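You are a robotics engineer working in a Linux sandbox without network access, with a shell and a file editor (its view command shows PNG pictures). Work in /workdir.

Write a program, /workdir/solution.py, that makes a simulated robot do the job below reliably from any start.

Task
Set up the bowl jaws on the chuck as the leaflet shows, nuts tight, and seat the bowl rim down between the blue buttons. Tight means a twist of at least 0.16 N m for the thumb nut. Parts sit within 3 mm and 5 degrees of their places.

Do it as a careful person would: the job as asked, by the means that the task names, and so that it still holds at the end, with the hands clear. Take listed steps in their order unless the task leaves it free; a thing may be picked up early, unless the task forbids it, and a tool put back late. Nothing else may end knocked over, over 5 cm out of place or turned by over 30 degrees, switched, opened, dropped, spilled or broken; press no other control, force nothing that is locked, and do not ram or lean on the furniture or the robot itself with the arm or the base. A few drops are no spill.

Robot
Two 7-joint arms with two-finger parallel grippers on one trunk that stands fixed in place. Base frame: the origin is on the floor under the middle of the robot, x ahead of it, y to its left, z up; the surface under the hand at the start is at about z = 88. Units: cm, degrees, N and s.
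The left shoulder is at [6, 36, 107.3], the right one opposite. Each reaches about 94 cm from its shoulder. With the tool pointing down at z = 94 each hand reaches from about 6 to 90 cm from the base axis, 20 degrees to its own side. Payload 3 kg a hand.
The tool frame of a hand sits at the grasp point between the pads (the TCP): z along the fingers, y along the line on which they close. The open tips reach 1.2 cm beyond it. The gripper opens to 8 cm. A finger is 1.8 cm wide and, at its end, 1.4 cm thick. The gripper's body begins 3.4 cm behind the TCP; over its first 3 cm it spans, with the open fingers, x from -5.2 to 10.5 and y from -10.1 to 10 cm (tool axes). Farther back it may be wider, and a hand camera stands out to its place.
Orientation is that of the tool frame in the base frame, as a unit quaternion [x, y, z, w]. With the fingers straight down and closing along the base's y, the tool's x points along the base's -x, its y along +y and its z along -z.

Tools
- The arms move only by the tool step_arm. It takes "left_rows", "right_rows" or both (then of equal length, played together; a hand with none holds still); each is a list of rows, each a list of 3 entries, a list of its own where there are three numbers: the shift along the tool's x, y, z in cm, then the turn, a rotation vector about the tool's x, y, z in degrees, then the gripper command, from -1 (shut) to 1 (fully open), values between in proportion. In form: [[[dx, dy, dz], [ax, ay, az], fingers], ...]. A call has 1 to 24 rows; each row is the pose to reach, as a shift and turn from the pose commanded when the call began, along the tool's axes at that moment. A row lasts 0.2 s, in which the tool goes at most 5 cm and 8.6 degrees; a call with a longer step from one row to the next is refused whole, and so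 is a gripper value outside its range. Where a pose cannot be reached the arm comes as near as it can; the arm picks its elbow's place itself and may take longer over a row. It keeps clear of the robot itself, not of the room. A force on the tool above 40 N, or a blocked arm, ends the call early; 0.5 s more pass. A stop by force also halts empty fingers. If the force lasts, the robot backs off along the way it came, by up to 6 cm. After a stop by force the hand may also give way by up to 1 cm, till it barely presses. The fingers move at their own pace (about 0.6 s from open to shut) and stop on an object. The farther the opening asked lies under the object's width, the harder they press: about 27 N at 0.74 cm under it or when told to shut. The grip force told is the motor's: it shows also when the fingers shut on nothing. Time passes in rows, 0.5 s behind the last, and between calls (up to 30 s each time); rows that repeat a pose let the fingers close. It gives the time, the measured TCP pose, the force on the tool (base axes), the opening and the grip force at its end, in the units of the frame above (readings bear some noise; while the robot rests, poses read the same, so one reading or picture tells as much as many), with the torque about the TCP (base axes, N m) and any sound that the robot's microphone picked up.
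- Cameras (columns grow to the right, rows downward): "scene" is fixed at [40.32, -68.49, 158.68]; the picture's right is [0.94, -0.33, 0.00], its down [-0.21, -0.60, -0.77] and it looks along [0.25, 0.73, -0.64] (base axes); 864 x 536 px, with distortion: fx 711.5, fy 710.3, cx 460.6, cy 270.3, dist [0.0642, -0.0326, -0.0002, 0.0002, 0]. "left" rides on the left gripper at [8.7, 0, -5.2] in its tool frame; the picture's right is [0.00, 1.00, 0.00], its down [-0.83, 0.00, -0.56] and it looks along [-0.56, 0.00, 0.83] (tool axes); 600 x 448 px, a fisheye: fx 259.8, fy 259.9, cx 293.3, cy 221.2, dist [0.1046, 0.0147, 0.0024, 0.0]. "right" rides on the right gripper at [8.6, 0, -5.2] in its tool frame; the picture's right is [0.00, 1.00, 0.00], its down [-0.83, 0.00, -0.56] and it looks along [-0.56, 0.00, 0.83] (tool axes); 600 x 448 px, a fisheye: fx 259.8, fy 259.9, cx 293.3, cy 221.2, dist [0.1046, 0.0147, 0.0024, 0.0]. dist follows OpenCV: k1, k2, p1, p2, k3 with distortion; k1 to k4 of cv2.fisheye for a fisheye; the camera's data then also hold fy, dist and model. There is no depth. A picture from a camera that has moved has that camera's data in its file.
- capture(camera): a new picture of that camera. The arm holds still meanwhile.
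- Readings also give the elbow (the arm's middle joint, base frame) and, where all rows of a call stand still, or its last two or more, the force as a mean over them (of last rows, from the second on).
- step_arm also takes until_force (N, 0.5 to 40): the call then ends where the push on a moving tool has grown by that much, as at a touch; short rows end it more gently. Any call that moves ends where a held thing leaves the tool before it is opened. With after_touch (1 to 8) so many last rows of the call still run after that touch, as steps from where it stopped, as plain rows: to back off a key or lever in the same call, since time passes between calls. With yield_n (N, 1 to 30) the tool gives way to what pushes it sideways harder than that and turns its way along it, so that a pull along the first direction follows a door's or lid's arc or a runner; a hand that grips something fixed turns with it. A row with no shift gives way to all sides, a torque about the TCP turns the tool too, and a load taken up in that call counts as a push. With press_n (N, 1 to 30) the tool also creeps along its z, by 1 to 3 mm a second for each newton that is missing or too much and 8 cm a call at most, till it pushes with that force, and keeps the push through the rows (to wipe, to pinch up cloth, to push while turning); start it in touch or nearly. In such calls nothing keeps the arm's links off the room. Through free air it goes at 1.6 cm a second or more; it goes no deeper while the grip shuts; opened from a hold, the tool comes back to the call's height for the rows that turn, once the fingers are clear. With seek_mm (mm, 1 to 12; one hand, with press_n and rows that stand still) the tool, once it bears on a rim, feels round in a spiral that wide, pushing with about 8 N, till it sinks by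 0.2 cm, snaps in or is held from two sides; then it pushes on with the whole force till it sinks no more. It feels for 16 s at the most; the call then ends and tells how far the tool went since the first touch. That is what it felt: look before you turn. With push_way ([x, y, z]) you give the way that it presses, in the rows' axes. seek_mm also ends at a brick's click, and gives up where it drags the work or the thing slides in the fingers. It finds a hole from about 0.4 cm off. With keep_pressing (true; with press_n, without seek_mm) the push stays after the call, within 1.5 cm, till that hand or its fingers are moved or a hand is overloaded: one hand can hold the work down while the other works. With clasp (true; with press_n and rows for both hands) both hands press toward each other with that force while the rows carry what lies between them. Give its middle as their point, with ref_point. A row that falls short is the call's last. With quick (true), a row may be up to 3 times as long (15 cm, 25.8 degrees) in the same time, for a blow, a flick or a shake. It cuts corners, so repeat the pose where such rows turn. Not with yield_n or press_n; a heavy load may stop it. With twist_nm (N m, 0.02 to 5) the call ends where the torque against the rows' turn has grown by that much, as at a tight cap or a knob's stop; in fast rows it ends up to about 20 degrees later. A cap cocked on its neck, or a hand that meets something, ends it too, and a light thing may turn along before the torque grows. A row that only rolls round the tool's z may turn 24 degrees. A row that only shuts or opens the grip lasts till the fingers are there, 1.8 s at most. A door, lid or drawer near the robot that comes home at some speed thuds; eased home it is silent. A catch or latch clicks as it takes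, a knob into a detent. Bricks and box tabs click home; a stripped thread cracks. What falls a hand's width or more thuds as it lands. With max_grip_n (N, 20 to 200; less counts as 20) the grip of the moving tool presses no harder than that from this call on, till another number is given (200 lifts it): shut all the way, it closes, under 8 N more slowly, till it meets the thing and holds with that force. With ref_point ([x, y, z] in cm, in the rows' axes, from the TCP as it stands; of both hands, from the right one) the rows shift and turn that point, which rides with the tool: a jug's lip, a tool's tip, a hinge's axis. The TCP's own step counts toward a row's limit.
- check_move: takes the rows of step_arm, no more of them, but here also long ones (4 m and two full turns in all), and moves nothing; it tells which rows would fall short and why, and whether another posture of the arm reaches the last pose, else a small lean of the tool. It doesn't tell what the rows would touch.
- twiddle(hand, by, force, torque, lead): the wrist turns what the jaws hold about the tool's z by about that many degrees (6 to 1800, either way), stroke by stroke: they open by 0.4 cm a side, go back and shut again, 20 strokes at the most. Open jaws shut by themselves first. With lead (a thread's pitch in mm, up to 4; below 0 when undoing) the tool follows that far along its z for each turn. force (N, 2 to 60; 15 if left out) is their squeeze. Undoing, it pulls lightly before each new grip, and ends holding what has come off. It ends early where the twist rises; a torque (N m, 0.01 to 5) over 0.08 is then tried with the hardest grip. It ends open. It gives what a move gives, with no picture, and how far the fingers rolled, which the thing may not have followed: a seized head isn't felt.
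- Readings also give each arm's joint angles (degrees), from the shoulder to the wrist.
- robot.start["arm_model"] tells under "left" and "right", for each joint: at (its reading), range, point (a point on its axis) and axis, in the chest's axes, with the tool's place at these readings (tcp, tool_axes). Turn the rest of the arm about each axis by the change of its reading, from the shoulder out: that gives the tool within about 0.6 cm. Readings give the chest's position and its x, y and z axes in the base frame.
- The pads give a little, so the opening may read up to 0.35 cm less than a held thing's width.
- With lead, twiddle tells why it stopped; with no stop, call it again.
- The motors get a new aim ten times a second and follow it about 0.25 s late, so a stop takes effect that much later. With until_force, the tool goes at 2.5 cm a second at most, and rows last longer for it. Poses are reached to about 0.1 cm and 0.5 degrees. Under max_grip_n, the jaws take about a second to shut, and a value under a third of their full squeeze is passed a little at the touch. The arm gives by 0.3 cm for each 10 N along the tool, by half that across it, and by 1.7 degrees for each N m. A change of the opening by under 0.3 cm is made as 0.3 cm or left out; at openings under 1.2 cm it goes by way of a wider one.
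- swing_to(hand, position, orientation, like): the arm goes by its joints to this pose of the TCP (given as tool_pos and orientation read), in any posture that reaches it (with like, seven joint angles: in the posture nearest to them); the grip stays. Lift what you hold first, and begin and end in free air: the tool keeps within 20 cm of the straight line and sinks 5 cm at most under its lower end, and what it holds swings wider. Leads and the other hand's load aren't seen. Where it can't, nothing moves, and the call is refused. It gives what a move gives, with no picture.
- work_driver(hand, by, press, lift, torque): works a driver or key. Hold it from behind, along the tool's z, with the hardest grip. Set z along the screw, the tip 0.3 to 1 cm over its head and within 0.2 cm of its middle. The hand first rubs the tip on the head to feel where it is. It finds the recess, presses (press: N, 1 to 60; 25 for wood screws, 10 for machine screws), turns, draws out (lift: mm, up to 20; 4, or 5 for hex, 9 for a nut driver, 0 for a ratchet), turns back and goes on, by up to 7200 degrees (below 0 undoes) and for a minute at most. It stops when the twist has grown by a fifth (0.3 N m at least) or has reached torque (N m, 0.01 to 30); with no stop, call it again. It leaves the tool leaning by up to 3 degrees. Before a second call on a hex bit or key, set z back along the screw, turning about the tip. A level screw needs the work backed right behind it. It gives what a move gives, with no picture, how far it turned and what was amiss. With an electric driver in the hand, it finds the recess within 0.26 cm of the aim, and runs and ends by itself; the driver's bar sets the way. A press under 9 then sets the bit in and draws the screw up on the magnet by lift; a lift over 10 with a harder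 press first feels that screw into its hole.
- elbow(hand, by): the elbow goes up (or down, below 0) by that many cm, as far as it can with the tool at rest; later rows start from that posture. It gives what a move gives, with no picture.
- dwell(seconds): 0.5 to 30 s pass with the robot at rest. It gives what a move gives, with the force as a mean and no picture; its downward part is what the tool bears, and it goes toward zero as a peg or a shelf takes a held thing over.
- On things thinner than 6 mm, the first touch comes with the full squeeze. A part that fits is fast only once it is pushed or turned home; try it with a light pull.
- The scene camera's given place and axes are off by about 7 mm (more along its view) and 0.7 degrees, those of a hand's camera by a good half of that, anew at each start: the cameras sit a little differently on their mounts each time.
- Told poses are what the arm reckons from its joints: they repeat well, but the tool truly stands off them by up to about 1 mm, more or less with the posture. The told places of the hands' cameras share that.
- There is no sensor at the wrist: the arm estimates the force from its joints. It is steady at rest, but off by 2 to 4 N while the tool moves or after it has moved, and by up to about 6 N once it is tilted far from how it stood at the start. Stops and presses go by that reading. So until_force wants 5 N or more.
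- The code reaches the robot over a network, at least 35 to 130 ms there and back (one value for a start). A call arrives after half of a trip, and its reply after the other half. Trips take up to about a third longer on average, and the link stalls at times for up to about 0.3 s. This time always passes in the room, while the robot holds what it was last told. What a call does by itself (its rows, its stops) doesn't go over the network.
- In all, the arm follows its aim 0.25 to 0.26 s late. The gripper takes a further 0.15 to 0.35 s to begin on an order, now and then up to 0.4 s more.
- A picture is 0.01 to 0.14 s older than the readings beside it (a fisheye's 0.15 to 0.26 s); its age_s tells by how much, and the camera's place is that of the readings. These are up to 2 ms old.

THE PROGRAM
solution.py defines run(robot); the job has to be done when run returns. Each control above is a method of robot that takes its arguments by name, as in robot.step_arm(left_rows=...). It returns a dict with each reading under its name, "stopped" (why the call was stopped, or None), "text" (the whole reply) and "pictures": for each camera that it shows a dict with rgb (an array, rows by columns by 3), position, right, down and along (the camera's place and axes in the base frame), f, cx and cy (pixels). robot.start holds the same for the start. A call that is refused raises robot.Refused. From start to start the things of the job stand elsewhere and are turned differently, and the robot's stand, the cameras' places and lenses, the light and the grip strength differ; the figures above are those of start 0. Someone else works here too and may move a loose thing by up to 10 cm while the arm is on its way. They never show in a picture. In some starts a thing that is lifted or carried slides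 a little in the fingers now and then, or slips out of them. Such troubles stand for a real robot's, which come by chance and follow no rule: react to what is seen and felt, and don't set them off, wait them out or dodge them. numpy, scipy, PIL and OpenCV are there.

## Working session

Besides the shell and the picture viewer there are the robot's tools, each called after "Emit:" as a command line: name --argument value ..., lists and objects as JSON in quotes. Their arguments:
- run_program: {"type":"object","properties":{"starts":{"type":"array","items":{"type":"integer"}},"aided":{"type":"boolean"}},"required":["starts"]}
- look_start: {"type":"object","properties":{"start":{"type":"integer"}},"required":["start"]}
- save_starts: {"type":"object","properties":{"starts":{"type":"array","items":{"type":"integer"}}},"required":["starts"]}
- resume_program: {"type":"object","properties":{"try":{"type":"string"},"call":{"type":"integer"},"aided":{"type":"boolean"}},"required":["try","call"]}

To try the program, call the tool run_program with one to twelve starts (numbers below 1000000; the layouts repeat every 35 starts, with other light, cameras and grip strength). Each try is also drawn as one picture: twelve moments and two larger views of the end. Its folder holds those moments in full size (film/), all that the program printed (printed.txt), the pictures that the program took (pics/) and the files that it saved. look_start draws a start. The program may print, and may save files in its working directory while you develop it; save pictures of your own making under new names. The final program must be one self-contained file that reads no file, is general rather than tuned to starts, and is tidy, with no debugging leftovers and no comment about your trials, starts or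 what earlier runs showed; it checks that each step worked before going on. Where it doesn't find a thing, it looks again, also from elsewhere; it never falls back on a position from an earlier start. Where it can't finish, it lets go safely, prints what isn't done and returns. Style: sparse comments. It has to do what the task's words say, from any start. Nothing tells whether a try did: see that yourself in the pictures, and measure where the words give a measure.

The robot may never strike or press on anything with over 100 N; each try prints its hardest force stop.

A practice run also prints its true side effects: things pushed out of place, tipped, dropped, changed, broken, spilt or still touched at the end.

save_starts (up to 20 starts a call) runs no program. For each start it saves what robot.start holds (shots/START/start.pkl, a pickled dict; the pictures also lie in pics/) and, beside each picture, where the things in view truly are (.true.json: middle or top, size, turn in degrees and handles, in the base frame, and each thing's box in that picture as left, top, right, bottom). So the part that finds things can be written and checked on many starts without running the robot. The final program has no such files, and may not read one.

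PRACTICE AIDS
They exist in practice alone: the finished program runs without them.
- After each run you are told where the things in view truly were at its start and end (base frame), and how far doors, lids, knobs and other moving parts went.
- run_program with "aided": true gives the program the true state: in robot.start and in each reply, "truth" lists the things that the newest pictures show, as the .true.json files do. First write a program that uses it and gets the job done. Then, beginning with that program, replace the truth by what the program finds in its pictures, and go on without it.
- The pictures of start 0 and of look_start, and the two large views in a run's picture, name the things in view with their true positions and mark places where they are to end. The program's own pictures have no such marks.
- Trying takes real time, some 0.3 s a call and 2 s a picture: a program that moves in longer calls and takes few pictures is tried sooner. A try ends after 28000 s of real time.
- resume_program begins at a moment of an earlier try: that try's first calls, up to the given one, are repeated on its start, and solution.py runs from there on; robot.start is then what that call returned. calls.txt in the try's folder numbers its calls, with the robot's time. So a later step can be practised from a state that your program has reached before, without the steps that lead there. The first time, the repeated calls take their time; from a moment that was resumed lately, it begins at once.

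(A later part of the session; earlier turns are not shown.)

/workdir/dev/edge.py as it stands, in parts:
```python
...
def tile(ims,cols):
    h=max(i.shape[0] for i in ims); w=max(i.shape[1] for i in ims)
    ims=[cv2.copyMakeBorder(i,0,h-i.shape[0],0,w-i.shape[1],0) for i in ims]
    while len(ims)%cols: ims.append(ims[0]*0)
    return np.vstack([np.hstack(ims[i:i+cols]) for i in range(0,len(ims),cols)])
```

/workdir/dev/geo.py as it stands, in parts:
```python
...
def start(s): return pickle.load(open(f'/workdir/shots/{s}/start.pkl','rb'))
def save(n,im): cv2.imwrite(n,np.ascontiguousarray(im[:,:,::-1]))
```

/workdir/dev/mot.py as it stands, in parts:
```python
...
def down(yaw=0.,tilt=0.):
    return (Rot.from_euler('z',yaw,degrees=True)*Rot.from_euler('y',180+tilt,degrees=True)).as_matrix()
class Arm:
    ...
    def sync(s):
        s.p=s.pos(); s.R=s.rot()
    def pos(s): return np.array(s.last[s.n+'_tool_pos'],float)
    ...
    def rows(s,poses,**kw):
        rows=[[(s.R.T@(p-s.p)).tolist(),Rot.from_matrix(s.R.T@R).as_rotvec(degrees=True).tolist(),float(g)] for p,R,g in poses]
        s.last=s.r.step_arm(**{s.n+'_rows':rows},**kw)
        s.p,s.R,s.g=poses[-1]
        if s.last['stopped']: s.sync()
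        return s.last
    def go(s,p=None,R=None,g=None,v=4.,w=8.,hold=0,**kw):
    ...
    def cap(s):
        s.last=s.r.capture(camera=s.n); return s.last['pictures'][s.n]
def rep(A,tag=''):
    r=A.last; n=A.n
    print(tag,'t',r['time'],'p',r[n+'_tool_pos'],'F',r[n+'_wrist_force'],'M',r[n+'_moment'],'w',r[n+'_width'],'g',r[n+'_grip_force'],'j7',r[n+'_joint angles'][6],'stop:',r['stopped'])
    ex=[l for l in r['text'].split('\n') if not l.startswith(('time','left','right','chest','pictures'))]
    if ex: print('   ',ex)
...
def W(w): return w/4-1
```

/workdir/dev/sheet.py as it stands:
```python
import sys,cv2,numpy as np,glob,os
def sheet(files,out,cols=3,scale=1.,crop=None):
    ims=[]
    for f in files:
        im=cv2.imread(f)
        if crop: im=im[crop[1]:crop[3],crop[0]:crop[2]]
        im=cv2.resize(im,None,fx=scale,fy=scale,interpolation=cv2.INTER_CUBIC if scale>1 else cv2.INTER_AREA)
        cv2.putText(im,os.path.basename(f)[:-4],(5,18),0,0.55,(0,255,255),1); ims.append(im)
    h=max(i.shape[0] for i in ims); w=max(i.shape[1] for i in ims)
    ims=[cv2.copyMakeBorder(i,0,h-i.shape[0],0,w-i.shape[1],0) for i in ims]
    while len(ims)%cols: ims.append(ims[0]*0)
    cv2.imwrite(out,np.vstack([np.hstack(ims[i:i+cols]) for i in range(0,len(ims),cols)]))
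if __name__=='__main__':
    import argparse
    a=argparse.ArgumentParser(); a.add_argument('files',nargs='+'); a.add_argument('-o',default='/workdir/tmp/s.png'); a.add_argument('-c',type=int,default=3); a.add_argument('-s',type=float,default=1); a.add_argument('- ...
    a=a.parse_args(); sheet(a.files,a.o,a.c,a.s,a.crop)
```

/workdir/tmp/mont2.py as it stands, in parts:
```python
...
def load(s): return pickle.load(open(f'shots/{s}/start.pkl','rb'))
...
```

```bash
cd /workdir; cat > dev/truth.py <<'E'
import json,pickle,numpy as np
CH=pickle.load(open('/workdir/tmp/chucks.pkl','rb'))
def things(s):
    th={}
    for c in ('scene','left','right'):
        for t in json.load(open(f'/workdir/shots/{s%35}/pics/000_{c}.true.json'))['things']: th[(t['name'],tuple(t['centre']))]=t
    g=lambda n:[t for k,t in th.items() if n in k[0]]
    return dict(jaws=g('flat jaw'),buttons=g('button'),nuts=g('nut'),bowl=g('bowl')[0],chuck=np.round(np.array(CH[s%35][:2])/5)*5+[.3,0])
E
cat > tmp/a.py <<'E'
import sys; sys.path.insert(0,'dev')
from truth import *
from geo import *
for s in range(35):
    T=things(s); c=T['chuck']; D=lambda l:np.sort([np.linalg.norm(np.array(t['centre'][:2])-c) for t in l]).round(1)
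    b=np.array(T['bowl']['centre'][:2])
    print(s,c,'btn',D(T['buttons'])[:4],'bowl',D([T['bowl']]),'jaw',D(T['jaws'])[:2],'nut-bowl',min(np.linalg.norm(np.array(t['centre'][:2])-b) for t in T['nuts']).round(1),'btn-bowl',min(np.linalg.norm(np.array(t['centre'][:2])-b) for t in T['buttons']).round(1))
ims=[]
for s,box in ((8,(470,0,720,250)),(2,(350,0,600,200)),(14,(540,0,850,200)),(0,(350,0,620,270)),(12,(300,60,600,320)),(24,(280,0,640,150))):
    im=start(s)['pictures']['scene']['rgb'][box[1]:box[3],box[0]:box[2]]; f=500/max(im.shape); ims.append(cv2.resize(im,None,fx=f,fy=f,interpolation=cv2.INTER_CUBIC))
from edge import tile
save('tmp/s.png',tile(ims,3))
E
python3 tmp/a.py
```

```text
0 [70.3 10. ] btn [17.  19.9 21.2 23.6] bowl [20.9] jaw [21.  24.4] nut-bowl 15.6 btn-bowl 14.8
1 [70.3 -5. ] btn [18.6 21.  23.1 25. ] bowl [26.1] jaw [22.3 25.7] nut-bowl 13.5 btn-bowl 12.9
2 [70.3 10. ] btn [11.7 14.7 16.2 18.4] bowl [24.6] jaw [17.5 25.7] nut-bowl 13.0 btn-bowl 12.1
3 [70.3 10. ] btn [13.6 16.9 17.6 20.4] bowl [19.6] jaw [21.2 29. ] nut-bowl 15.8 btn-bowl 15.4
4 [70.3  5. ] btn [22.3 24.5 26.8 28.7] bowl [20.7] jaw [23.6 23.8] nut-bowl 15.0 btn-bowl 13.9
5 [70.3  5. ] btn [14.3 17.2 18.7 20.9] bowl [19.4] jaw [17.  28.5] nut-bowl 12.4 btn-bowl 15.3
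6 [75.3  5. ] btn [16.2 18.9 20.5 22.7] bowl [21.2] jaw [21.3 26.8] nut-bowl 17.7 btn-bowl 13.1
7 [70.3  5. ] btn [14.6 18.1 18.6 21.5] bowl [23.] jaw [19.7 25.2] nut-bowl 18.9 btn-bowl 12.3
8 [70.3 10. ] btn [11.9 14.9 16.2 18.6] bowl [21.] jaw [21.9 24.7] nut-bowl 12.5 btn-bowl 13.3
9 [70.3  5. ] btn [15.3 17.1 20.1 21.4] bowl [24.1] jaw [16.4 22.6] nut-bowl 15.1 btn-bowl 14.3
10 [70.3 10. ] btn [10.6 14.2 14.5 17.4] bowl [16.8] jaw [22.1 28. ] nut-bowl 15.9 btn-bowl 14.9
11 [75.3 -5. ] btn [18.2 21.7 22.1 25. ] bowl [21.9] jaw [18.4 20.7] nut-bowl 11.7 btn-bowl 14.5
12 [70.3  5. ] btn [18.8 22.1 22.8 25.5] bowl [24.2] jaw [18.1 27.9] nut-bowl 17.8 btn-bowl 16.6
13 [70.3  5. ] btn [17.3 21.  21.  24. ] bowl [16.9] jaw [21.7 25.6] nut-bowl 12.5 btn-bowl 14.1
14 [70.3  5. ] btn [13.6 15.6 18.3 19.8] bowl [24.9] jaw [22.8 24.4] nut-bowl 15.2 btn-bowl 14.0
15 [75.3 15. ] btn [12.1 15.2 16.3 18.8] bowl [25.7] jaw [17.2 29.1] nut-bowl 13.4 btn-bowl 12.0
16 [70.3  0. ] btn [15.6 19.  19.7 22.4] bowl [22.2] jaw [15.6 26. ] nut-bowl 15.7 btn-bowl 13.7
17 [70.3  5. ] btn [15.5 19.  19.3 22.2] bowl [22.] jaw [19.9 28.3] nut-bowl 16.2 btn-bowl 13.4
18 [70.3 15. ] btn [18.  21.6 21.8 24.8] bowl [25.] jaw [24.8 26.7] nut-bowl 15.7 btn-bowl 14.4
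19 [70.3  5. ] btn [12.6 14.5 17.2 18.7] bowl [24.9] jaw [21. 24.] nut-bowl 18.5 btn-bowl 15.0
20 [70.3  5. ] btn [20.1 22.3 24.6 26.5] bowl [20.] jaw [21.4 24.4] nut-bowl 17.2 btn-bowl 14.4
21 [70.3 -5. ] btn [14.  17.4 17.9 20.7] bowl [24.6] jaw [20.8 29.1] nut-bowl 12.2 btn-bowl 12.9
22 [70.3  0. ] btn [11.5 15.  15.6 18.3] bowl [20.9] jaw [22.5 23.8] nut-bowl 15.0 btn-bowl 13.9
23 [70.3 -5. ] btn [10.5 14.3 14.4 17.3] bowl [17.1] jaw [22.6 26.2] nut-bowl 15.1 btn-bowl 12.7
24 [70.3  0. ] btn [14.6 17.1 19.1 21. ] bowl [18.8] jaw [19.3 24.4] nut-bowl 16.0 btn-bowl 12.6
25 [70.3  5. ] btn [14.7 17.  19.3 21.1] bowl [25.5] jaw [17.4 28. ] nut-bowl 13.9 btn-bowl 13.4
26 [70.3  5. ] btn [20.7 22.6 25.3 26.9] bowl [22.] jaw [19.2 23. ] nut-bowl 16.0 btn-bowl 14.4
27 [70.3 15. ] btn [19.4 21.7 23.9 25.8] bowl [24.1] jaw [17.5 26.8] nut-bowl 15.2 btn-bowl 12.0
28 [70.3  0. ] btn [17.4 19.8 22.  23.8] bowl [18.8] jaw [17.9 25.3] nut-bowl 14.8 btn-bowl 13.1
29 [70.3  5. ] btn [12.6 14.7 17.3 18.9] bowl [22.6] jaw [21.5 25.3] nut-bowl 12.9 btn-bowl 13.1
30 [70.3 15. ] btn [15.7 18.8 19.8 22.3] bowl [18.9] jaw [19.3 24. ] nut-bowl 15.2 btn-bowl 16.6
31 [70.3  5. ] btn [16.6 20.2 20.4 23.4] bowl [24.9] jaw [17.2 27.8] nut-bowl 14.2 btn-bowl 13.1
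32 [70.3 10. ] btn [16.8 20.  20.9 23.5] bowl [18.9] jaw [25.  25.6] nut-bowl 15.1 btn-bowl 13.5
33 [70.3  5. ] btn [21.4 24.1 25.7 28. ] bowl [17.5] jaw [21.6 24.4] nut-bowl 13.3 btn-bowl 16.1
34 [70.3 10. ] btn [22.2 24.6 26.6 28.7] bowl [21.2] jaw [19.4 27.5] nut-bowl 14.6 btn-bowl 15.7
```

View /workdir/tmp/s.png

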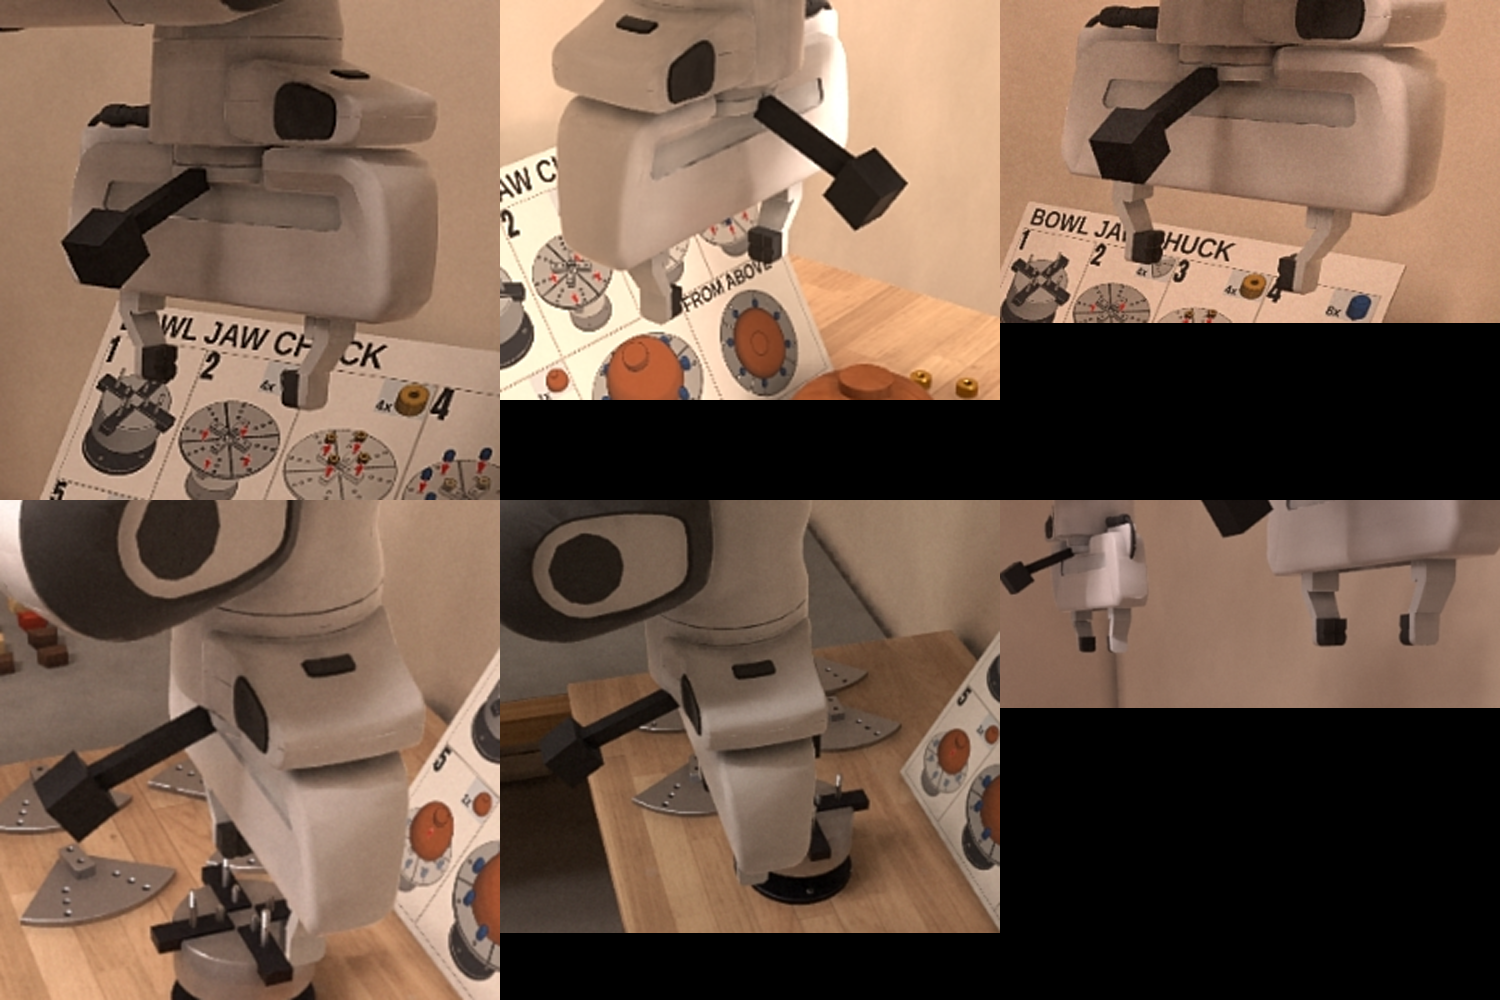

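```bash
cd /workdir; cat > solution.py <<'E'
import sys; sys.path.insert(0,'/workdir/dev')
from mot import *
def run(robot):
    L=Arm(robot,'left'); R=Arm(robot,'right')
    R.go([55,-40,120])
    def probe(y,z,yaw,x0=55):
        L.go([x0,y,z],down(yaw),hold=1)
        r=L.go([63,y,z],v=.5,until_force=6)
        p=L.pos(); print('yaw',yaw,'y',y,'z',z,'-> gap to slide end',round(63.05-p[0],2),'behind',round(96.9-p[2],2),r['left_wrist_force'],bool(r['stopped']))
        L.go([x0,y,z])
    L.go([55,14,110],g=W(1)); L.go([55,14,95])
    for y in (10,13,16,19):
        for z in (93.2,92.2,91.2,89.6):
            if y==10 and z<91: continue
            probe(y,z,0)
    L.go([52,15,112]); L.go(R=down(-180)); 
E
sed -i 's/L.go(R=down(-180)); /L.go(R=down(-90)); L.go(R=down(-179.9))\n    for y in (15,18):\n        for z in (93.2,91.2): probe(y,z,-179.9,52)/' solution.py
```

```text
(no output)
```

Emit:
run_program --starts '[0]' --aided true

```text
start 0: the program ran to its end; ended at 114 s after 63 calls; force stops 2, the hardest at 40 N; side effects: none; picture: runs/007_start0/film.png
truly, at the start (base frame, cm): flat jaw middle [63.1, 45.2, 89.0], turned -90.0 degrees; flat jaw middle [63.0, 29.7, 89.0], turned -79.0 degrees; flat jaw middle [81.3, 43.7, 89.0], turned 93.0 degrees; flat jaw middle [82.1, 31.4, 89.0], turned -90.0 degrees; jaw button middle [56.0, -3.9, 90.0], turned 178.0 degrees; jaw button middle [55.9, -8.7, 90.0], turned 178.0 degrees; jaw button middle [55.7, -13.5, 90.0], turned 178.0 degrees; jaw button middle [55.6, -18.3, 90.0], turned 178.0 degrees; jaw button middle [60.8, -4.1, 90.0], turned 178.0 degrees; jaw button middle [60.7, -8.9, 90.0], turned 178.0 degrees; jaw button middle [60.5, -13.7, 90.0], turned 178.0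 degrees; jaw button middle [60.4, -18.5, 90.0], turned 178.0 degrees; upturned cherry bowl middle [75.4, -10.3, 91.6], turned -176.0 degrees; thumb nut middle [62.1, -25.6, 88.6], turned -104.0 degrees; thumb nut middle [73.3, -30.3, 88.6], turned 177.0 degrees; thumb nut middle [78.6, -25.6, 88.6], turned 158.0 degrees
truly, at the end (base frame, cm): flat jaw middle [63.1, 45.2, 89.0], turned -90.0 degrees; flat jaw middle [63.0, 29.7, 89.0], turned -79.0 degrees; flat jaw middle [81.3, 43.7, 89.0], turned 93.0 degrees; flat jaw middle [82.1, 31.4, 89.0], turned -90.0 degrees; jaw button middle [56.0, -3.9, 90.0], turned 178.0 degrees; jaw button middle [55.9, -8.7, 90.0], turned 178.0 degrees; jaw button middle [55.7, -13.5, 90.0], turned 178.0 degrees; jaw button middle [55.6, -18.3, 90.0], turned 178.0 degrees; jaw button middle [60.8, -4.1, 90.0], turned 178.0 degrees; jaw button middle [60.7, -8.9, 90.0], turned 178.0 degrees; jaw button middle [60.5, -13.7, 90.0], turned 178.0 degrees; jaw button middle [60.4, -18.5, 90.0], turned 178.0 degrees; upturned cherry bowl middle [75.4, -10.3, 91.6], turned -176.0 degrees; thumb nut middle [62.1, -25.6, 88.6], turned -104.0 degrees; thumb nut middle [73.3, -30.3, 88.6], turned 177.0 degrees; thumb nut middle [78.6, -25.6, 88.6], turned 158.0 degrees
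yaw 0 y 10 z 93.2 -> gap to slide end 2.16 behind 3.71 [-0.7, 0.8, 0.6] True
yaw 0 y 10 z 92.2 -> gap to slide end 5.09 behind 4.69 [0.2, 1.1, -0.5] True
yaw 0 y 10 z 91.2 -> gap to slide end 5.05 behind 5.73 [-0.2, 0.7, 1.4] True
yaw 0 y 13 z 93.2 -> gap to slide end 1.57 behind 3.64 [-0.9, 1.8, 1.1] True
yaw 0 y 13 z 92.2 -> gap to slide end 1.69 behind 4.66 [-1.4, -0.2, 1.6] True
yaw 0 y 13 z 91.2 -> gap to slide end 3.04 behind 5.7 [-1.3, 1.6, 1.5] True
yaw 0 y 13 z 89.6 -> gap to slide end 3.04 behind 7.34 [-0.3, 2.5, 0.1] True
yaw 0 y 16 z 93.2 -> gap to slide end 1.61 behind 3.68 [-1.3, 1.2, -0.3] True
yaw 0 y 16 z 92.2 -> gap to slide end 1.63 behind 4.76 [0.6, 1.1, 0.6] True
yaw 0 y 16 z 91.2 -> gap to slide end 1.6 behind 5.67 [0.0, 0.8, 0.9] True
yaw 0 y 16 z 89.6 -> gap to slide end 1.74 behind 7.26 [0.5, 1.6, -0.4] True
yaw 0 y 19 z 93.2 -> gap to slide end 1.49 behind 3.68 [-0.1, 0.4, 1.2] True
yaw 0 y 19 z 92.2 -> gap to slide end 1.55 behind 4.79 [-1.1, 1.3, -0.3] True
yaw 0 y 19 z 91.2 -> gap to slide end 1.68 behind 5.66 [-1.6, 0.9, 1.6] True
yaw 0 y 19 z 89.6 -> gap to slide end 1.57 behind 7.32 [-2.4, -0.9, -0.2] True
yaw -179.9 y 15 z 93.2 -> gap to slide end 3.59 behind 3.64 [-1.3, 0.9, 0.0] True
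yaw -179.9 y 15 z 91.2 -> gap to slide end 6.48 behind 5.75 [0.5, 0.7, 0.2] True
yaw -179.9 y 18 z 93.2 -> gap to slide end 1.57 behind 3.64 [-1.3, 0.9, 0.5] True
yaw -179.9 y 18 z 91.2 -> gap to slide end 3.66 behind 5.67 [0.1, -0.4, 1.3] True
```

```bash
cd /workdir; cat runs/007_start0/calls.txt | awk '{printf "%s | ", $0} END{print ""}' | cut -c1-2500; ls runs/007_start0/film
```

```text
1 1.8 s step_arm | 2 3.7 s step_arm | 3 5.2 s step_arm | 4 6.4 s step_arm | 5 9.6 s step_arm | 6 10.6 s step_arm | 7 11.5 s step_arm | 8 13.7 s step_arm | 9 14.4 s step_arm | 10 15.3 s step_arm | 11 17.5 s step_arm | 12 18.2 s step_arm | 13 19.2 s step_arm | 14 22.6 s step_arm | 15 23.5 s step_arm | 16 24.5 s step_arm | 17 28.0 s step_arm | 18 29.1 s step_arm | 19 30.0 s step_arm | 20 33.0 s step_arm | 21 33.9 s step_arm | 22 34.8 s step_arm | 23 37.8 s step_arm | 24 38.7 s step_arm | 25 39.8 s step_arm | 26 43.4 s step_arm | 27 44.3 s step_arm | 28 45.2 s step_arm | 29 48.8 s step_arm | 30 49.7 s step_arm | 31 50.7 s step_arm | 32 54.2 s step_arm | 33 55.1 s step_arm | 34 56.1 s step_arm | 35 59.5 s step_arm | 36 60.4 s step_arm | 37 61.7 s step_arm | 38 65.2 s step_arm | 39 66.2 s step_arm | 40 67.1 s step_arm | 41 70.7 s step_arm | 42 71.7 s step_arm | 43 72.6 s step_arm | 44 76.0 s step_arm | 45 77.0 s step_arm | 46 77.9 s step_arm | 47 81.5 s step_arm | 48 82.5 s step_arm | 49 84.2 s step_arm | 50 87.2 s step_arm | 51 90.3 s step_arm | 52 92.1 s step_arm | 53 96.0 s step_arm | 54 96.9 s step_arm | 55 97.8 s step_arm | 56 100.6 s step_arm | 57 101.7 s step_arm | 58 102.7 s step_arm | 59 107.4 s step_arm | 60 108.6 s step_arm | 61 109.5 s step_arm | 62 113.4 s step_arm | 63 114.3 s step_arm | 
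00_0s.png
01_11s.png
02_23s.png
03_34s.png
04_45s.png
05_56s.png
06_62s.png
07_73s.png
08_84s.png
09_96s.png
10_107s.png
11_114s.png
```

View /workdir/runs/007_start0/film.png

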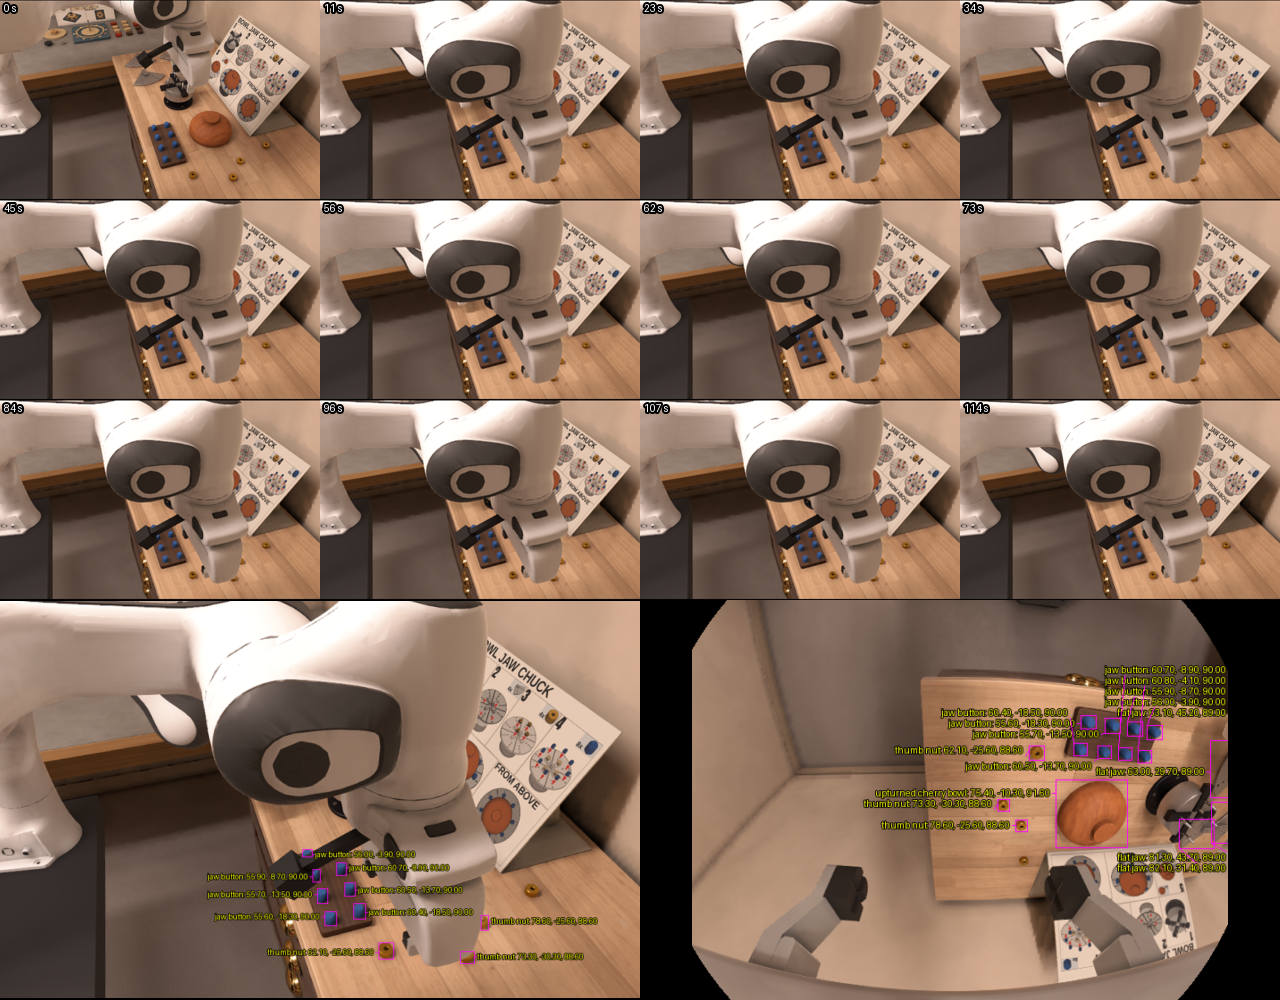

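```bash
cd /workdir; cat >> dev/mot.py <<'E'
def near(r,name,P):
    t=r.get('truth'); t=t['things'] if isinstance(t,dict) else t
    t=min([a for a in t if name in a['name']],key=lambda a:np.linalg.norm(np.array(a['centre'][:2])-P[:2])); print('  true',name,t['centre'],t['yaw'],t['tilt']); return t['centre'][:2]
def u(a): return np.array([np.cos(np.radians(a)),np.sin(np.radians(a))])
E
cat > solution.py <<'E'
import sys; sys.path.insert(0,'/workdir/dev')
from mot import *
def run(robot):
    L=Arm(robot,'left'); R=Arm(robot,'right')
    L.R=down(0); R.R=down(0)
    C=np.array([70.569,9.954])
    L.go([62,45,115])
    P=[62.1,-25.6]
    for z in (104,96,93):
        R.go([*P,z],g=W(4),hold=1); R.cap(); P=near(R.last,'nut',P)
    R.go([*P,89.45],v=2,hold=1); R.cap(); R.go(g=-1); rep(R,'nut'); R.cap(); R.go([*P,104]); R.cap()
    P=[57,19]
    R.go([*P,104]); R.go([*P,89.5],v=2,hold=1); R.go(g=W(3.5)); R.go([*P,104]); R.cap(); P=near(R.last,'nut',P); R.go([55,-30,110])
    L.go([*P,104],g=W(4)); L.cap(); P=near(L.last,'nut',P); L.go([*P,89.45],v=2,hold=1); L.cap(); L.go(g=-1); rep(L,'nut'); L.go([*P,106]); L.cap();near(L.last,'nut',P)
    Q=C+4.3*u(0)
    L.go([*Q,106],hold=1); L.cap(); L.go([*Q,102.4],hold=1); L.cap(); near(L.last,'nut',Q)
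    L.rows([(L.p,L.R,-1)]*10,press_n=5); rep(L,'press'); L.sync(); L.cap(); near(L.last,'nut',Q)
    for i in range(3):
        L.last=robot.twiddle(hand='left',by=720,force=15,torque=0.2,lead=1.0); rep(L,'tw'); L.cap(); near(L.last,'nut',Q)
E
```

```text
(no output)
```

Emit:
resume_program --try "runs/005_start0" --call 19 --aided true

```text
start 0: the program ran to its end; ended at 64 s after 38 calls; force stops 0; side effects: none; picture: runs/008_start0/film.png
truly, at the start (base frame, cm): flat jaw middle [63.1, 45.2, 89.0], turned -90.0 degrees; flat jaw middle [63.0, 29.7, 89.0], turned -79.0 degrees; flat jaw middle [81.3, 43.7, 89.0], turned 93.0 degrees; flat jaw middle [82.1, 31.4, 89.0], turned -90.0 degrees; jaw button middle [56.0, -3.9, 90.0], turned 178.0 degrees; jaw button middle [55.9, -8.7, 90.0], turned 178.0 degrees; jaw button middle [55.7, -13.5, 90.0], turned 178.0 degrees; jaw button middle [55.6, -18.3, 90.0], turned 178.0 degrees; jaw button middle [60.8, -4.1, 90.0], turned 178.0 degrees; jaw button middle [60.7, -8.9, 90.0], turned 178.0 degrees; jaw button middle [60.5, -13.7, 90.0], turned 178.0 degrees; jaw button middle [60.4, -18.5, 90.0], turned 178.0 degrees; upturned cherry bowl middle [75.4, -10.3, 91.6], turned -176.0 degrees; thumb nut middle [62.1, -25.6, 88.6], turned -104.0 degrees; thumb nut middle [73.3, -30.3, 88.6], turned 177.0 degrees; thumb nut middle [78.6, -25.6, 88.6], turned 158.0 degrees
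truly, at the end (base frame, cm): flat jaw middle [63.1, 45.2, 89.0], turned -90.0 degrees; flat jaw middle [76.9, 10.0, 97.9], turned 0.0 degrees; flat jaw middle [81.3, 43.7, 89.0], turned 93.0 degrees; flat jaw middle [82.1, 31.4, 89.0], turned -90.0 degrees; jaw button middle [56.0, -3.9, 90.0], turned 178.0 degrees; jaw button middle [55.9, -8.7, 90.0], turned 178.0 degrees; jaw button middle [55.7, -13.5, 90.0], turned 178.0 degrees; jaw button middle [55.6, -18.3, 90.0], turned 178.0 degrees; jaw button middle [60.8, -4.1, 90.0], turned 178.0 degrees; jaw button middle [60.7, -8.9, 90.0], turned 178.0 degrees; jaw button middle [60.5, -13.7, 90.0], turned 178.0 degrees; jaw button middle [60.4, -18.5, 90.0], turned 178.0 degrees; upturned cherry bowl middle [75.4, -8.2, 91.6], turned -176.0 degrees; thumb nut middle [56.1, -33.2, 88.6], turned -88.0 degrees; thumb nut middle [73.3, -30.3, 88.6], turned 177.0 degrees; thumb nut middle [78.6, -25.6, 88.6], turned 158.0 degrees
  true nut [62.1, -25.6, 88.6] -104.0 0
  true nut [62.1, -25.6, 88.6] -104.0 0
  true nut [58.7, -29.8, 88.6] -92.0 1
nut t 29.1 p [58.7, -29.77, 89.5] F [0.9, 4.7, -1.7] M [-0.43, 0.03, -0.06] w 0.0 g 21.0 j7 6.9 stop: None
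  true nut [78.6, -25.6, 88.6] 158.0 0
  true nut [78.6, -25.6, 88.6] 158.0 0
nut t 49.0 p [73.45, -3.38, 94.85] F [1.8, -3.0, 27.9] M [-0.52, -0.08, 0.09] w 0.0 g 19.3 j7 30.1 stop: None
  true nut [78.6, -25.6, 88.6] 158.0 0
  true nut [78.6, -25.6, 88.6] 158.0 0
press t 57.1 p [69.22, 32.74, 103.48] F [0.3, 2.0, 0.6] M [-0.37, -0.05, 0.07] w 0.0 g 19.9 j7 1.5 stop: None
  true nut [78.6, -25.6, 88.6] 158.0 0
tw t 59.2 p [69.22, 32.74, 103.49] F [0.3, 2.0, 0.7] M [-0.36, -0.05, 0.08] w 0.0 g 19.6 j7 1.5 stop: the jaws are shut, and hold nothing
    ['fingers rolled: 0.0', 'strokes: 0', 'stopped: the jaws are shut, and hold nothing']
  true nut [78.6, -25.6, 88.6] 158.0 0
tw t 61.4 p [69.22, 32.74, 103.49] F [0.4, 2.0, 0.7] M [-0.37, -0.04, 0.07] w 0.0 g 19.8 j7 1.5 stop: the jaws are shut, and hold nothing
    ['fingers rolled: 0.0', 'strokes: 0', 'stopped: the jaws are shut, and hold nothing']
  true nut [78.6, -25.6, 88.6] 158.0 0
tw t 63.5 p [69.22, 32.74, 103.49] F [0.3, 2.0, 0.7] M [-0.37, -0.05, 0.07] w 0.0 g 19.7 j7 1.5 stop: the jaws are shut, and hold nothing
    ['fingers rolled: 0.0', 'strokes: 0', 'stopped: the jaws are shut, and hold nothing']
  true nut [78.6, -25.6, 88.6] 158.0 0
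```

```bash
cd /workdir; python3 - <<'E'
s=open('solution.py').read()
s=s.replace("for z in (104,96,93):","for z in (104,96,93,93,93):").replace("R.cap(); R.go([*P,104]); R.cap()","R.cap(); assert R.last['right_width']>1; R.go([*P,104]); R.cap()")
open('solution.py','w').write(s)
E
```

```text
(no output)
```

Emit:
resume_program --try "runs/005_start0" --call 19 --aided true

```text
start 0: the program crashed; ended at 31 s after 15 calls; force stops 0; side effects: bj nut1 is still touched; picture: runs/009_start0/film.png
truly, at the start (base frame, cm): flat jaw middle [63.1, 45.2, 89.0], turned -90.0 degrees; flat jaw middle [63.0, 29.7, 89.0], turned -79.0 degrees; flat jaw middle [81.3, 43.7, 89.0], turned 93.0 degrees; flat jaw middle [82.1, 31.4, 89.0], turned -90.0 degrees; jaw button middle [56.0, -3.9, 90.0], turned 178.0 degrees; jaw button middle [55.9, -8.7, 90.0], turned 178.0 degrees; jaw button middle [55.7, -13.5, 90.0], turned 178.0 degrees; jaw button middle [55.6, -18.3, 90.0], turned 178.0 degrees; jaw button middle [60.8, -4.1, 90.0], turned 178.0 degrees; jaw button middle [60.7, -8.9, 90.0], turned 178.0 degrees; jaw button middle [60.5, -13.7, 90.0], turned 178.0 degrees; jaw button middle [60.4, -18.5, 90.0], turned 178.0 degrees; upturned cherry bowl middle [75.4, -10.3, 91.6], turned -176.0 degrees; thumb nut middle [62.1, -25.6, 88.6], turned -104.0 degrees; thumb nut middle [73.3, -30.3, 88.6], turned 177.0 degrees; thumb nut middle [78.6, -25.6, 88.6], turned 158.0 degrees
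truly, at the end (base frame, cm): flat jaw middle [63.1, 45.2, 89.0], turned -90.0 degrees; flat jaw middle [76.9, 10.0, 97.9], turned 0.0 degrees; flat jaw middle [81.3, 43.7, 89.0], turned 93.0 degrees; flat jaw middle [82.1, 31.4, 89.0], turned -90.0 degrees; jaw button middle [56.0, -3.9, 90.0], turned 178.0 degrees; jaw button middle [55.9, -8.7, 90.0], turned 178.0 degrees; jaw button middle [55.7, -13.5, 90.0], turned 178.0 degrees; jaw button middle [55.6, -18.3, 90.0], turned 178.0 degrees; jaw button middle [60.8, -4.1, 90.0], turned 178.0 degrees; jaw button middle [60.7, -8.9, 90.0], turned 178.0 degrees; jaw button middle [60.5, -13.7, 90.0], turned 178.0 degrees; jaw button middle [60.4, -18.5, 90.0], turned 178.0 degrees; upturned cherry bowl middle [75.4, -10.3, 91.6], turned -176.0 degrees; thumb nut middle [56.1, -33.2, 88.6], turned -88.0 degrees; thumb nut middle [73.3, -30.3, 88.6], turned 177.0 degrees; thumb nut middle [78.6, -25.6, 88.6], turned 158.0 degrees
  true nut [62.1, -25.6, 88.6] -104.0 0
  true nut [62.1, -25.6, 88.6] -104.0 0
  true nut [58.7, -29.8, 88.6] -92.0 1
  true nut [56.1, -33.2, 88.6] -88.0 0
  true nut [56.1, -33.2, 88.6] -88.0 0
nut t 31.1 p [56.11, -33.17, 89.45] F [-0.2, 2.3, 0.1] M [-0.23, -0.05, -0.1] w 2.1 g 27.3 j7 3.1 stop: None
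Traceback (most recent call last):
  File "solution.py", line 11, in run
    R.go([*P,89.45],v=2,hold=1); R.cap(); R.go(g=-1); rep(R,'nut'); R.cap(); assert R.last['right_width']>1; R.go([*P,104]); R.cap()
                                                                                    ~~~~~~^^^^^^^^^^^^^^^
KeyError: 'right_width'
```

```bash
cd /workdir; python3 - <<'E'
s=open('dev/mot.py').read()
s=s.replace("s.last=s.r.capture(camera=s.n); return s.last['pictures'][s.n]","c=s.r.capture(camera=s.n); s.capreply=c; s.last={**s.last,**c}; return s.last['pictures'][s.n]")
open('dev/mot.py','w').write(s)
s=open('solution.py').read()
s=s.replace("assert R.last","print(R.capreply['text'],list(R.capreply)); assert R.last")
open('solution.py','w').write(s)
E
```

```text
(no output)
```

Emit:
resume_program --try "runs/005_start0" --call 19 --aided true

```text
start 0: the program ran to its end; ended at 63 s after 42 calls; force stops 0; side effects: none; picture: runs/010_start0/film.png
truly, at the start (base frame, cm): flat jaw middle [63.1, 45.2, 89.0], turned -90.0 degrees; flat jaw middle [63.0, 29.7, 89.0], turned -79.0 degrees; flat jaw middle [81.3, 43.7, 89.0], turned 93.0 degrees; flat jaw middle [82.1, 31.4, 89.0], turned -90.0 degrees; jaw button middle [56.0, -3.9, 90.0], turned 178.0 degrees; jaw button middle [55.9, -8.7, 90.0], turned 178.0 degrees; jaw button middle [55.7, -13.5, 90.0], turned 178.0 degrees; jaw button middle [55.6, -18.3, 90.0], turned 178.0 degrees; jaw button middle [60.8, -4.1, 90.0], turned 178.0 degrees; jaw button middle [60.7, -8.9, 90.0], turned 178.0 degrees; jaw button middle [60.5, -13.7, 90.0], turned 178.0 degrees; jaw button middle [60.4, -18.5, 90.0], turned 178.0 degrees; upturned cherry bowl middle [75.4, -10.3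, 91.6], turned -176.0 degrees; thumb nut middle [62.1, -25.6, 88.6], turned -104.0 degrees; thumb nut middle [73.3, -30.3, 88.6], turned 177.0 degrees; thumb nut middle [78.6, -25.6, 88.6], turned 158.0 degrees
truly, at the end (base frame, cm): flat jaw middle [63.1, 45.2, 89.0], turned -90.0 degrees; flat jaw middle [76.9, 10.0, 97.9], turned 0.0 degrees; flat jaw middle [81.3, 43.7, 89.0], turned 93.0 degrees; flat jaw middle [82.1, 31.4, 89.0], turned -90.0 degrees; jaw button middle [56.0, -3.9, 90.0], turned 178.0 degrees; jaw button middle [55.9, -8.7, 90.0], turned 178.0 degrees; jaw button middle [55.7, -13.5, 90.0], turned 178.0 degrees; jaw button middle [55.6, -18.3, 90.0], turned 178.0 degrees; jaw button middle [60.8, -4.1, 90.0], turned 178.0 degrees; jaw button middle [60.7, -8.9, 90.0], turned 178.0 degrees; jaw button middle [60.5, -13.7, 90.0], turned 178.0 degrees; jaw button middle [60.4, -18.5, 90.0], turned 178.0 degrees; upturned cherry bowl middle [75.4, -10.3, 91.6], turned -176.0 degrees; thumb nut middle [59.1, 21.2, 88.6], turned -55.0 degrees; thumb nut middle [73.3, -30.3, 88.6], turned 177.0 degrees; thumb nut middle [78.6, -25.6, 88.6], turned 158.0 degrees
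  true nut [62.1, -25.6, 88.6] -104.0 0
  true nut [62.1, -25.6, 88.6] -104.0 0
  true nut [58.7, -29.8, 88.6] -92.0 1
  true nut [56.1, -33.2, 88.6] -88.0 0
  true nut [56.1, -33.2, 88.6] -88.0 0
nut t 31.1 p [56.09, -33.14, 89.48] F [-0.4, 1.3, -1.1] M [-0.19, -0.05, -0.12] w 2.1 g 26.7 j7 3.1 stop: None
taken ['stopped', 'text', 'taken', 'truth', 'pictures']
  true nut [57.1, 19.0, 88.6] -88.0 0
  true nut [57.1, 19.0, 88.6] -88.0 0
nut t 49.5 p [57.15, 18.99, 89.44] F [-0.1, 0.6, 0.5] M [0.07, 0.03, 0.08] w 2.12 g 26.7 j7 19.6 stop: None
  true nut [57.0, 18.9, 105.1] -88.0 0
  true nut [59.1, 21.2, 88.6] -55.0 0
press t 56.5 p [74.84, 9.98, 101.58] F [-1.4, 1.7, 4.6] M [-0.05, 0.09, -0.03] w 0.0 g 21.4 j7 22.4 stop: None
  true nut [59.1, 21.2, 88.6] -55.0 0
tw t 58.6 p [74.79, 9.99, 101.58] F [0.0, 0.8, 1.2] M [-0.01, 0.0, 0.0] w 0.0 g 21.1 j7 22.4 stop: the jaws are shut, and hold nothing
    ['fingers rolled: 0.0', 'strokes: 0', 'stopped: the jaws are shut, and hold nothing']
  true nut [59.1, 21.2, 88.6] -55.0 0
tw t 60.7 p [74.8, 9.99, 101.58] F [-0.1, 0.8, 1.2] M [-0.02, -0.01, 0.01] w 0.0 g 20.8 j7 22.4 stop: the jaws are shut, and hold nothing
    ['fingers rolled: 0.0', 'strokes: 0', 'stopped: the jaws are shut, and hold nothing']
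  true nut [59.1, 21.2, 88.6] -55.0 0
tw t 62.8 p [74.8, 9.99, 101.58] F [0.0, 0.8, 1.2] M [-0.02, -0.01, 0.01] w 0.0 g 21.2 j7 22.4 stop: the jaws are shut, and hold nothing
    ['fingers rolled: 0.0', 'strokes: 0', 'stopped: the jaws are shut, and hold nothing']
  true nut [59.1, 21.2, 88.6] -55.0 0
```

```bash
cd /workdir; cat runs/010_start0/calls.txt | sed -n 30,62p | awk '{printf "%s | ", $0} END{print ""}'; ls runs/010_start0/pics/*.png | xargs -n1 basename | tr '\n' ' '; python3 dev/sheet.py $(ls runs/010_start0/pics/*right.png | tail -4 | head -3) $(ls runs/010_start0/pics/*left.png | tail -8 | head -3) -c 3 --crop 190 200 400 400 -s 2.8
```

```text
30 28.8 s capture | 31 29.9 s step_arm | 32 30.0 s capture | 33 31.1 s step_arm | 34 31.2 s capture | 35 32.5 s step_arm | 36 32.6 s capture | 37 35.9 s step_arm | 38 38.3 s step_arm | 39 39.2 s step_arm | 40 40.6 s step_arm | 41 40.6 s capture | 42 43.8 s step_arm | 43 45.9 s step_arm | 44 46.0 s capture | 45 48.3 s step_arm | 46 48.4 s capture | 47 49.5 s step_arm | 48 51.1 s step_arm | 49 51.1 s capture | 50 52.3 s step_arm | 51 52.4 s capture | 52 53.9 s step_arm | 53 53.9 s capture | 54 56.5 s step_arm | 55 56.5 s capture | 56 58.6 s twiddle | 57 58.6 s capture | 58 60.7 s twiddle | 59 60.7 s capture | 60 62.8 s twiddle | 61 62.8 s capture | 
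024_left.png 027_right.png 030_right.png 032_right.png 034_right.png 036_right.png 038_right.png 041_right.png 043_right.png 049_right.png 053_left.png 055_left.png 059_left.png 061_left.png 063_left.png 066_left.png 068_left.png 070_left.png 073_left.png 
```

View /workdir/tmp/s.png

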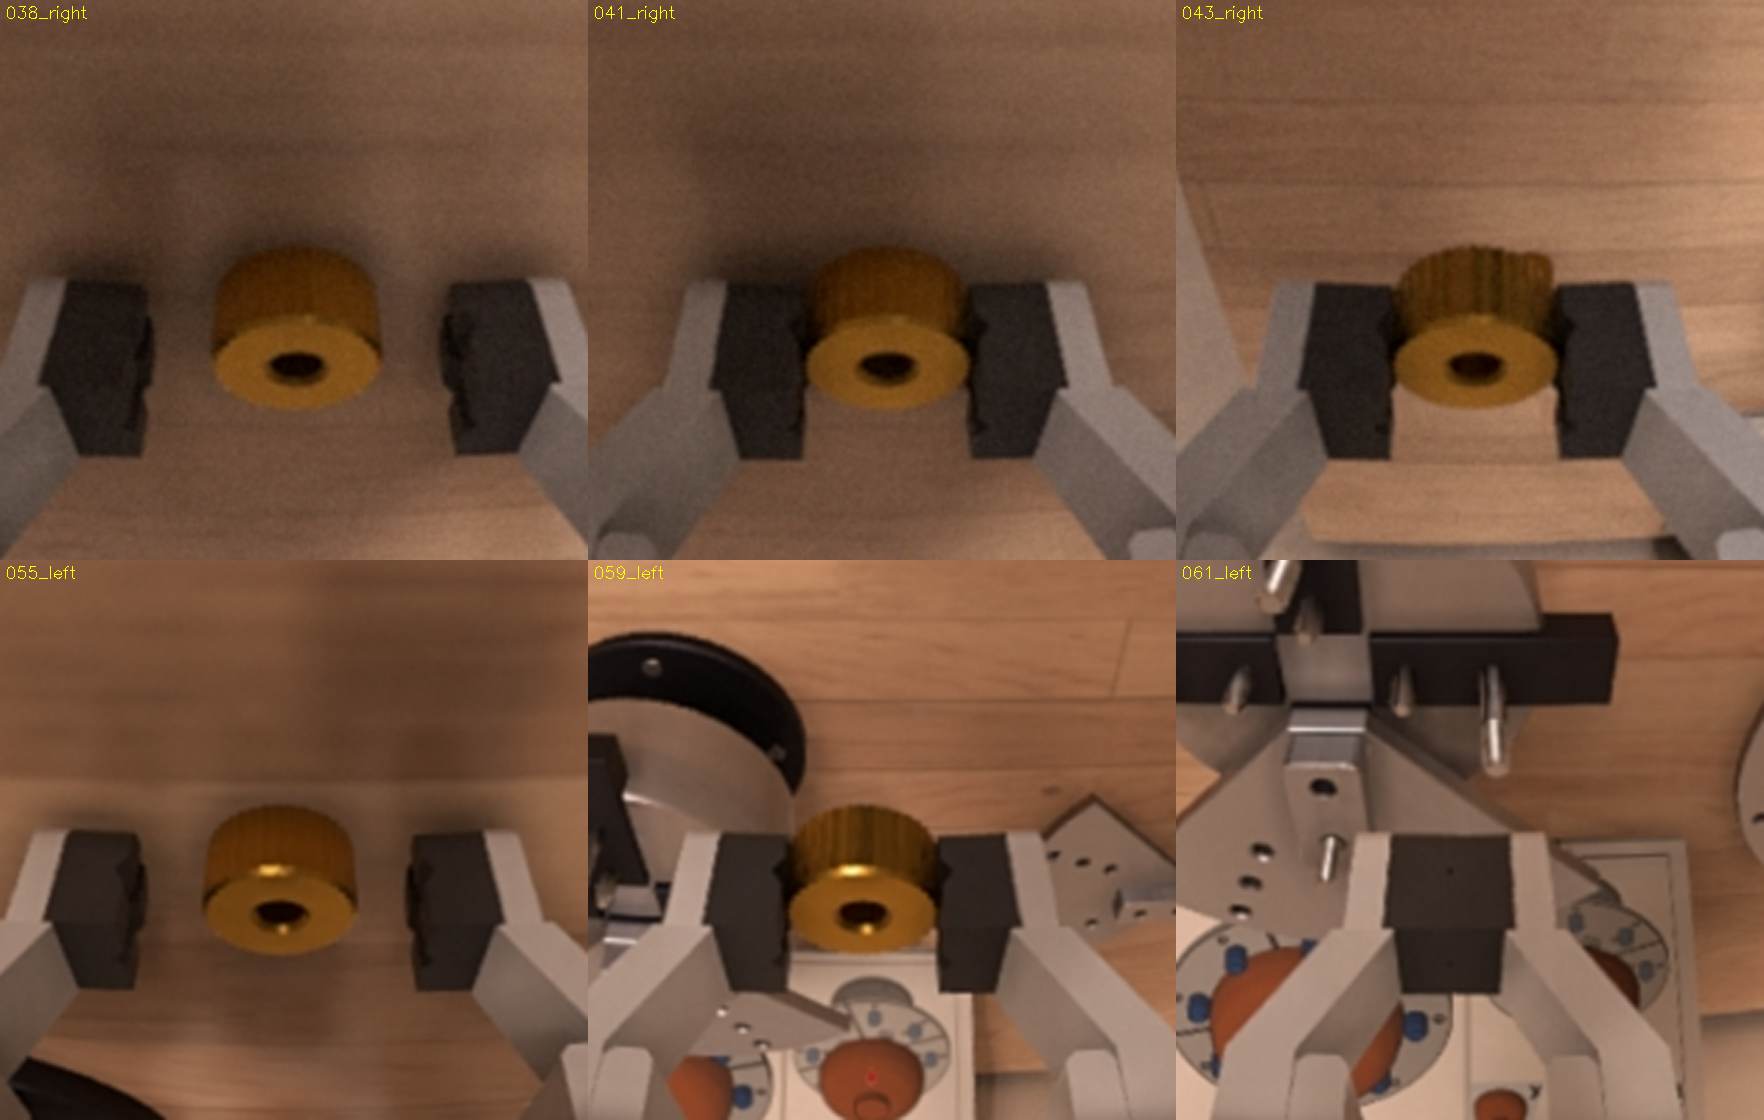

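```bash
cd /workdir; cat > solution.py <<'E'
import sys; sys.path.insert(0,'/workdir/dev')
from mot import *
def run(robot):
    print(robot.start['text'][-600:], robot.start['stopped'])
    L=Arm(robot,'left')
    L.R=down(0)
    C=np.array([70.569,9.954])
    P=[59.1,21.2]
    L.go([*P,104],g=W(4)); L.cap(); P=near(L.last,'nut',P); L.go([*P,89.45],v=2,hold=1); L.cap(); L.go(g=-1); rep(L,'nut'); L.go([*P,106]); L.cap();near(L.last,'nut',P)
    Q=C+4.3*u(0)
    L.go([*Q,106],hold=1); rep(L); L.cap(); L.go([*Q,102.4],hold=1); L.cap(); near(L.last,'nut',Q)
    L.rows([(L.p,L.R,-1)]*10,press_n=5); rep(L,'press'); L.sync(); L.cap(); near(L.last,'nut',Q)
    for i in range(4):
        L.last=robot.twiddle(hand='left',by=720,force=15,torque=0.2,lead=1.0); rep(L,'tw'); L.cap(); near(L.last,'nut',Q)
E
```

```text
(no output)
```

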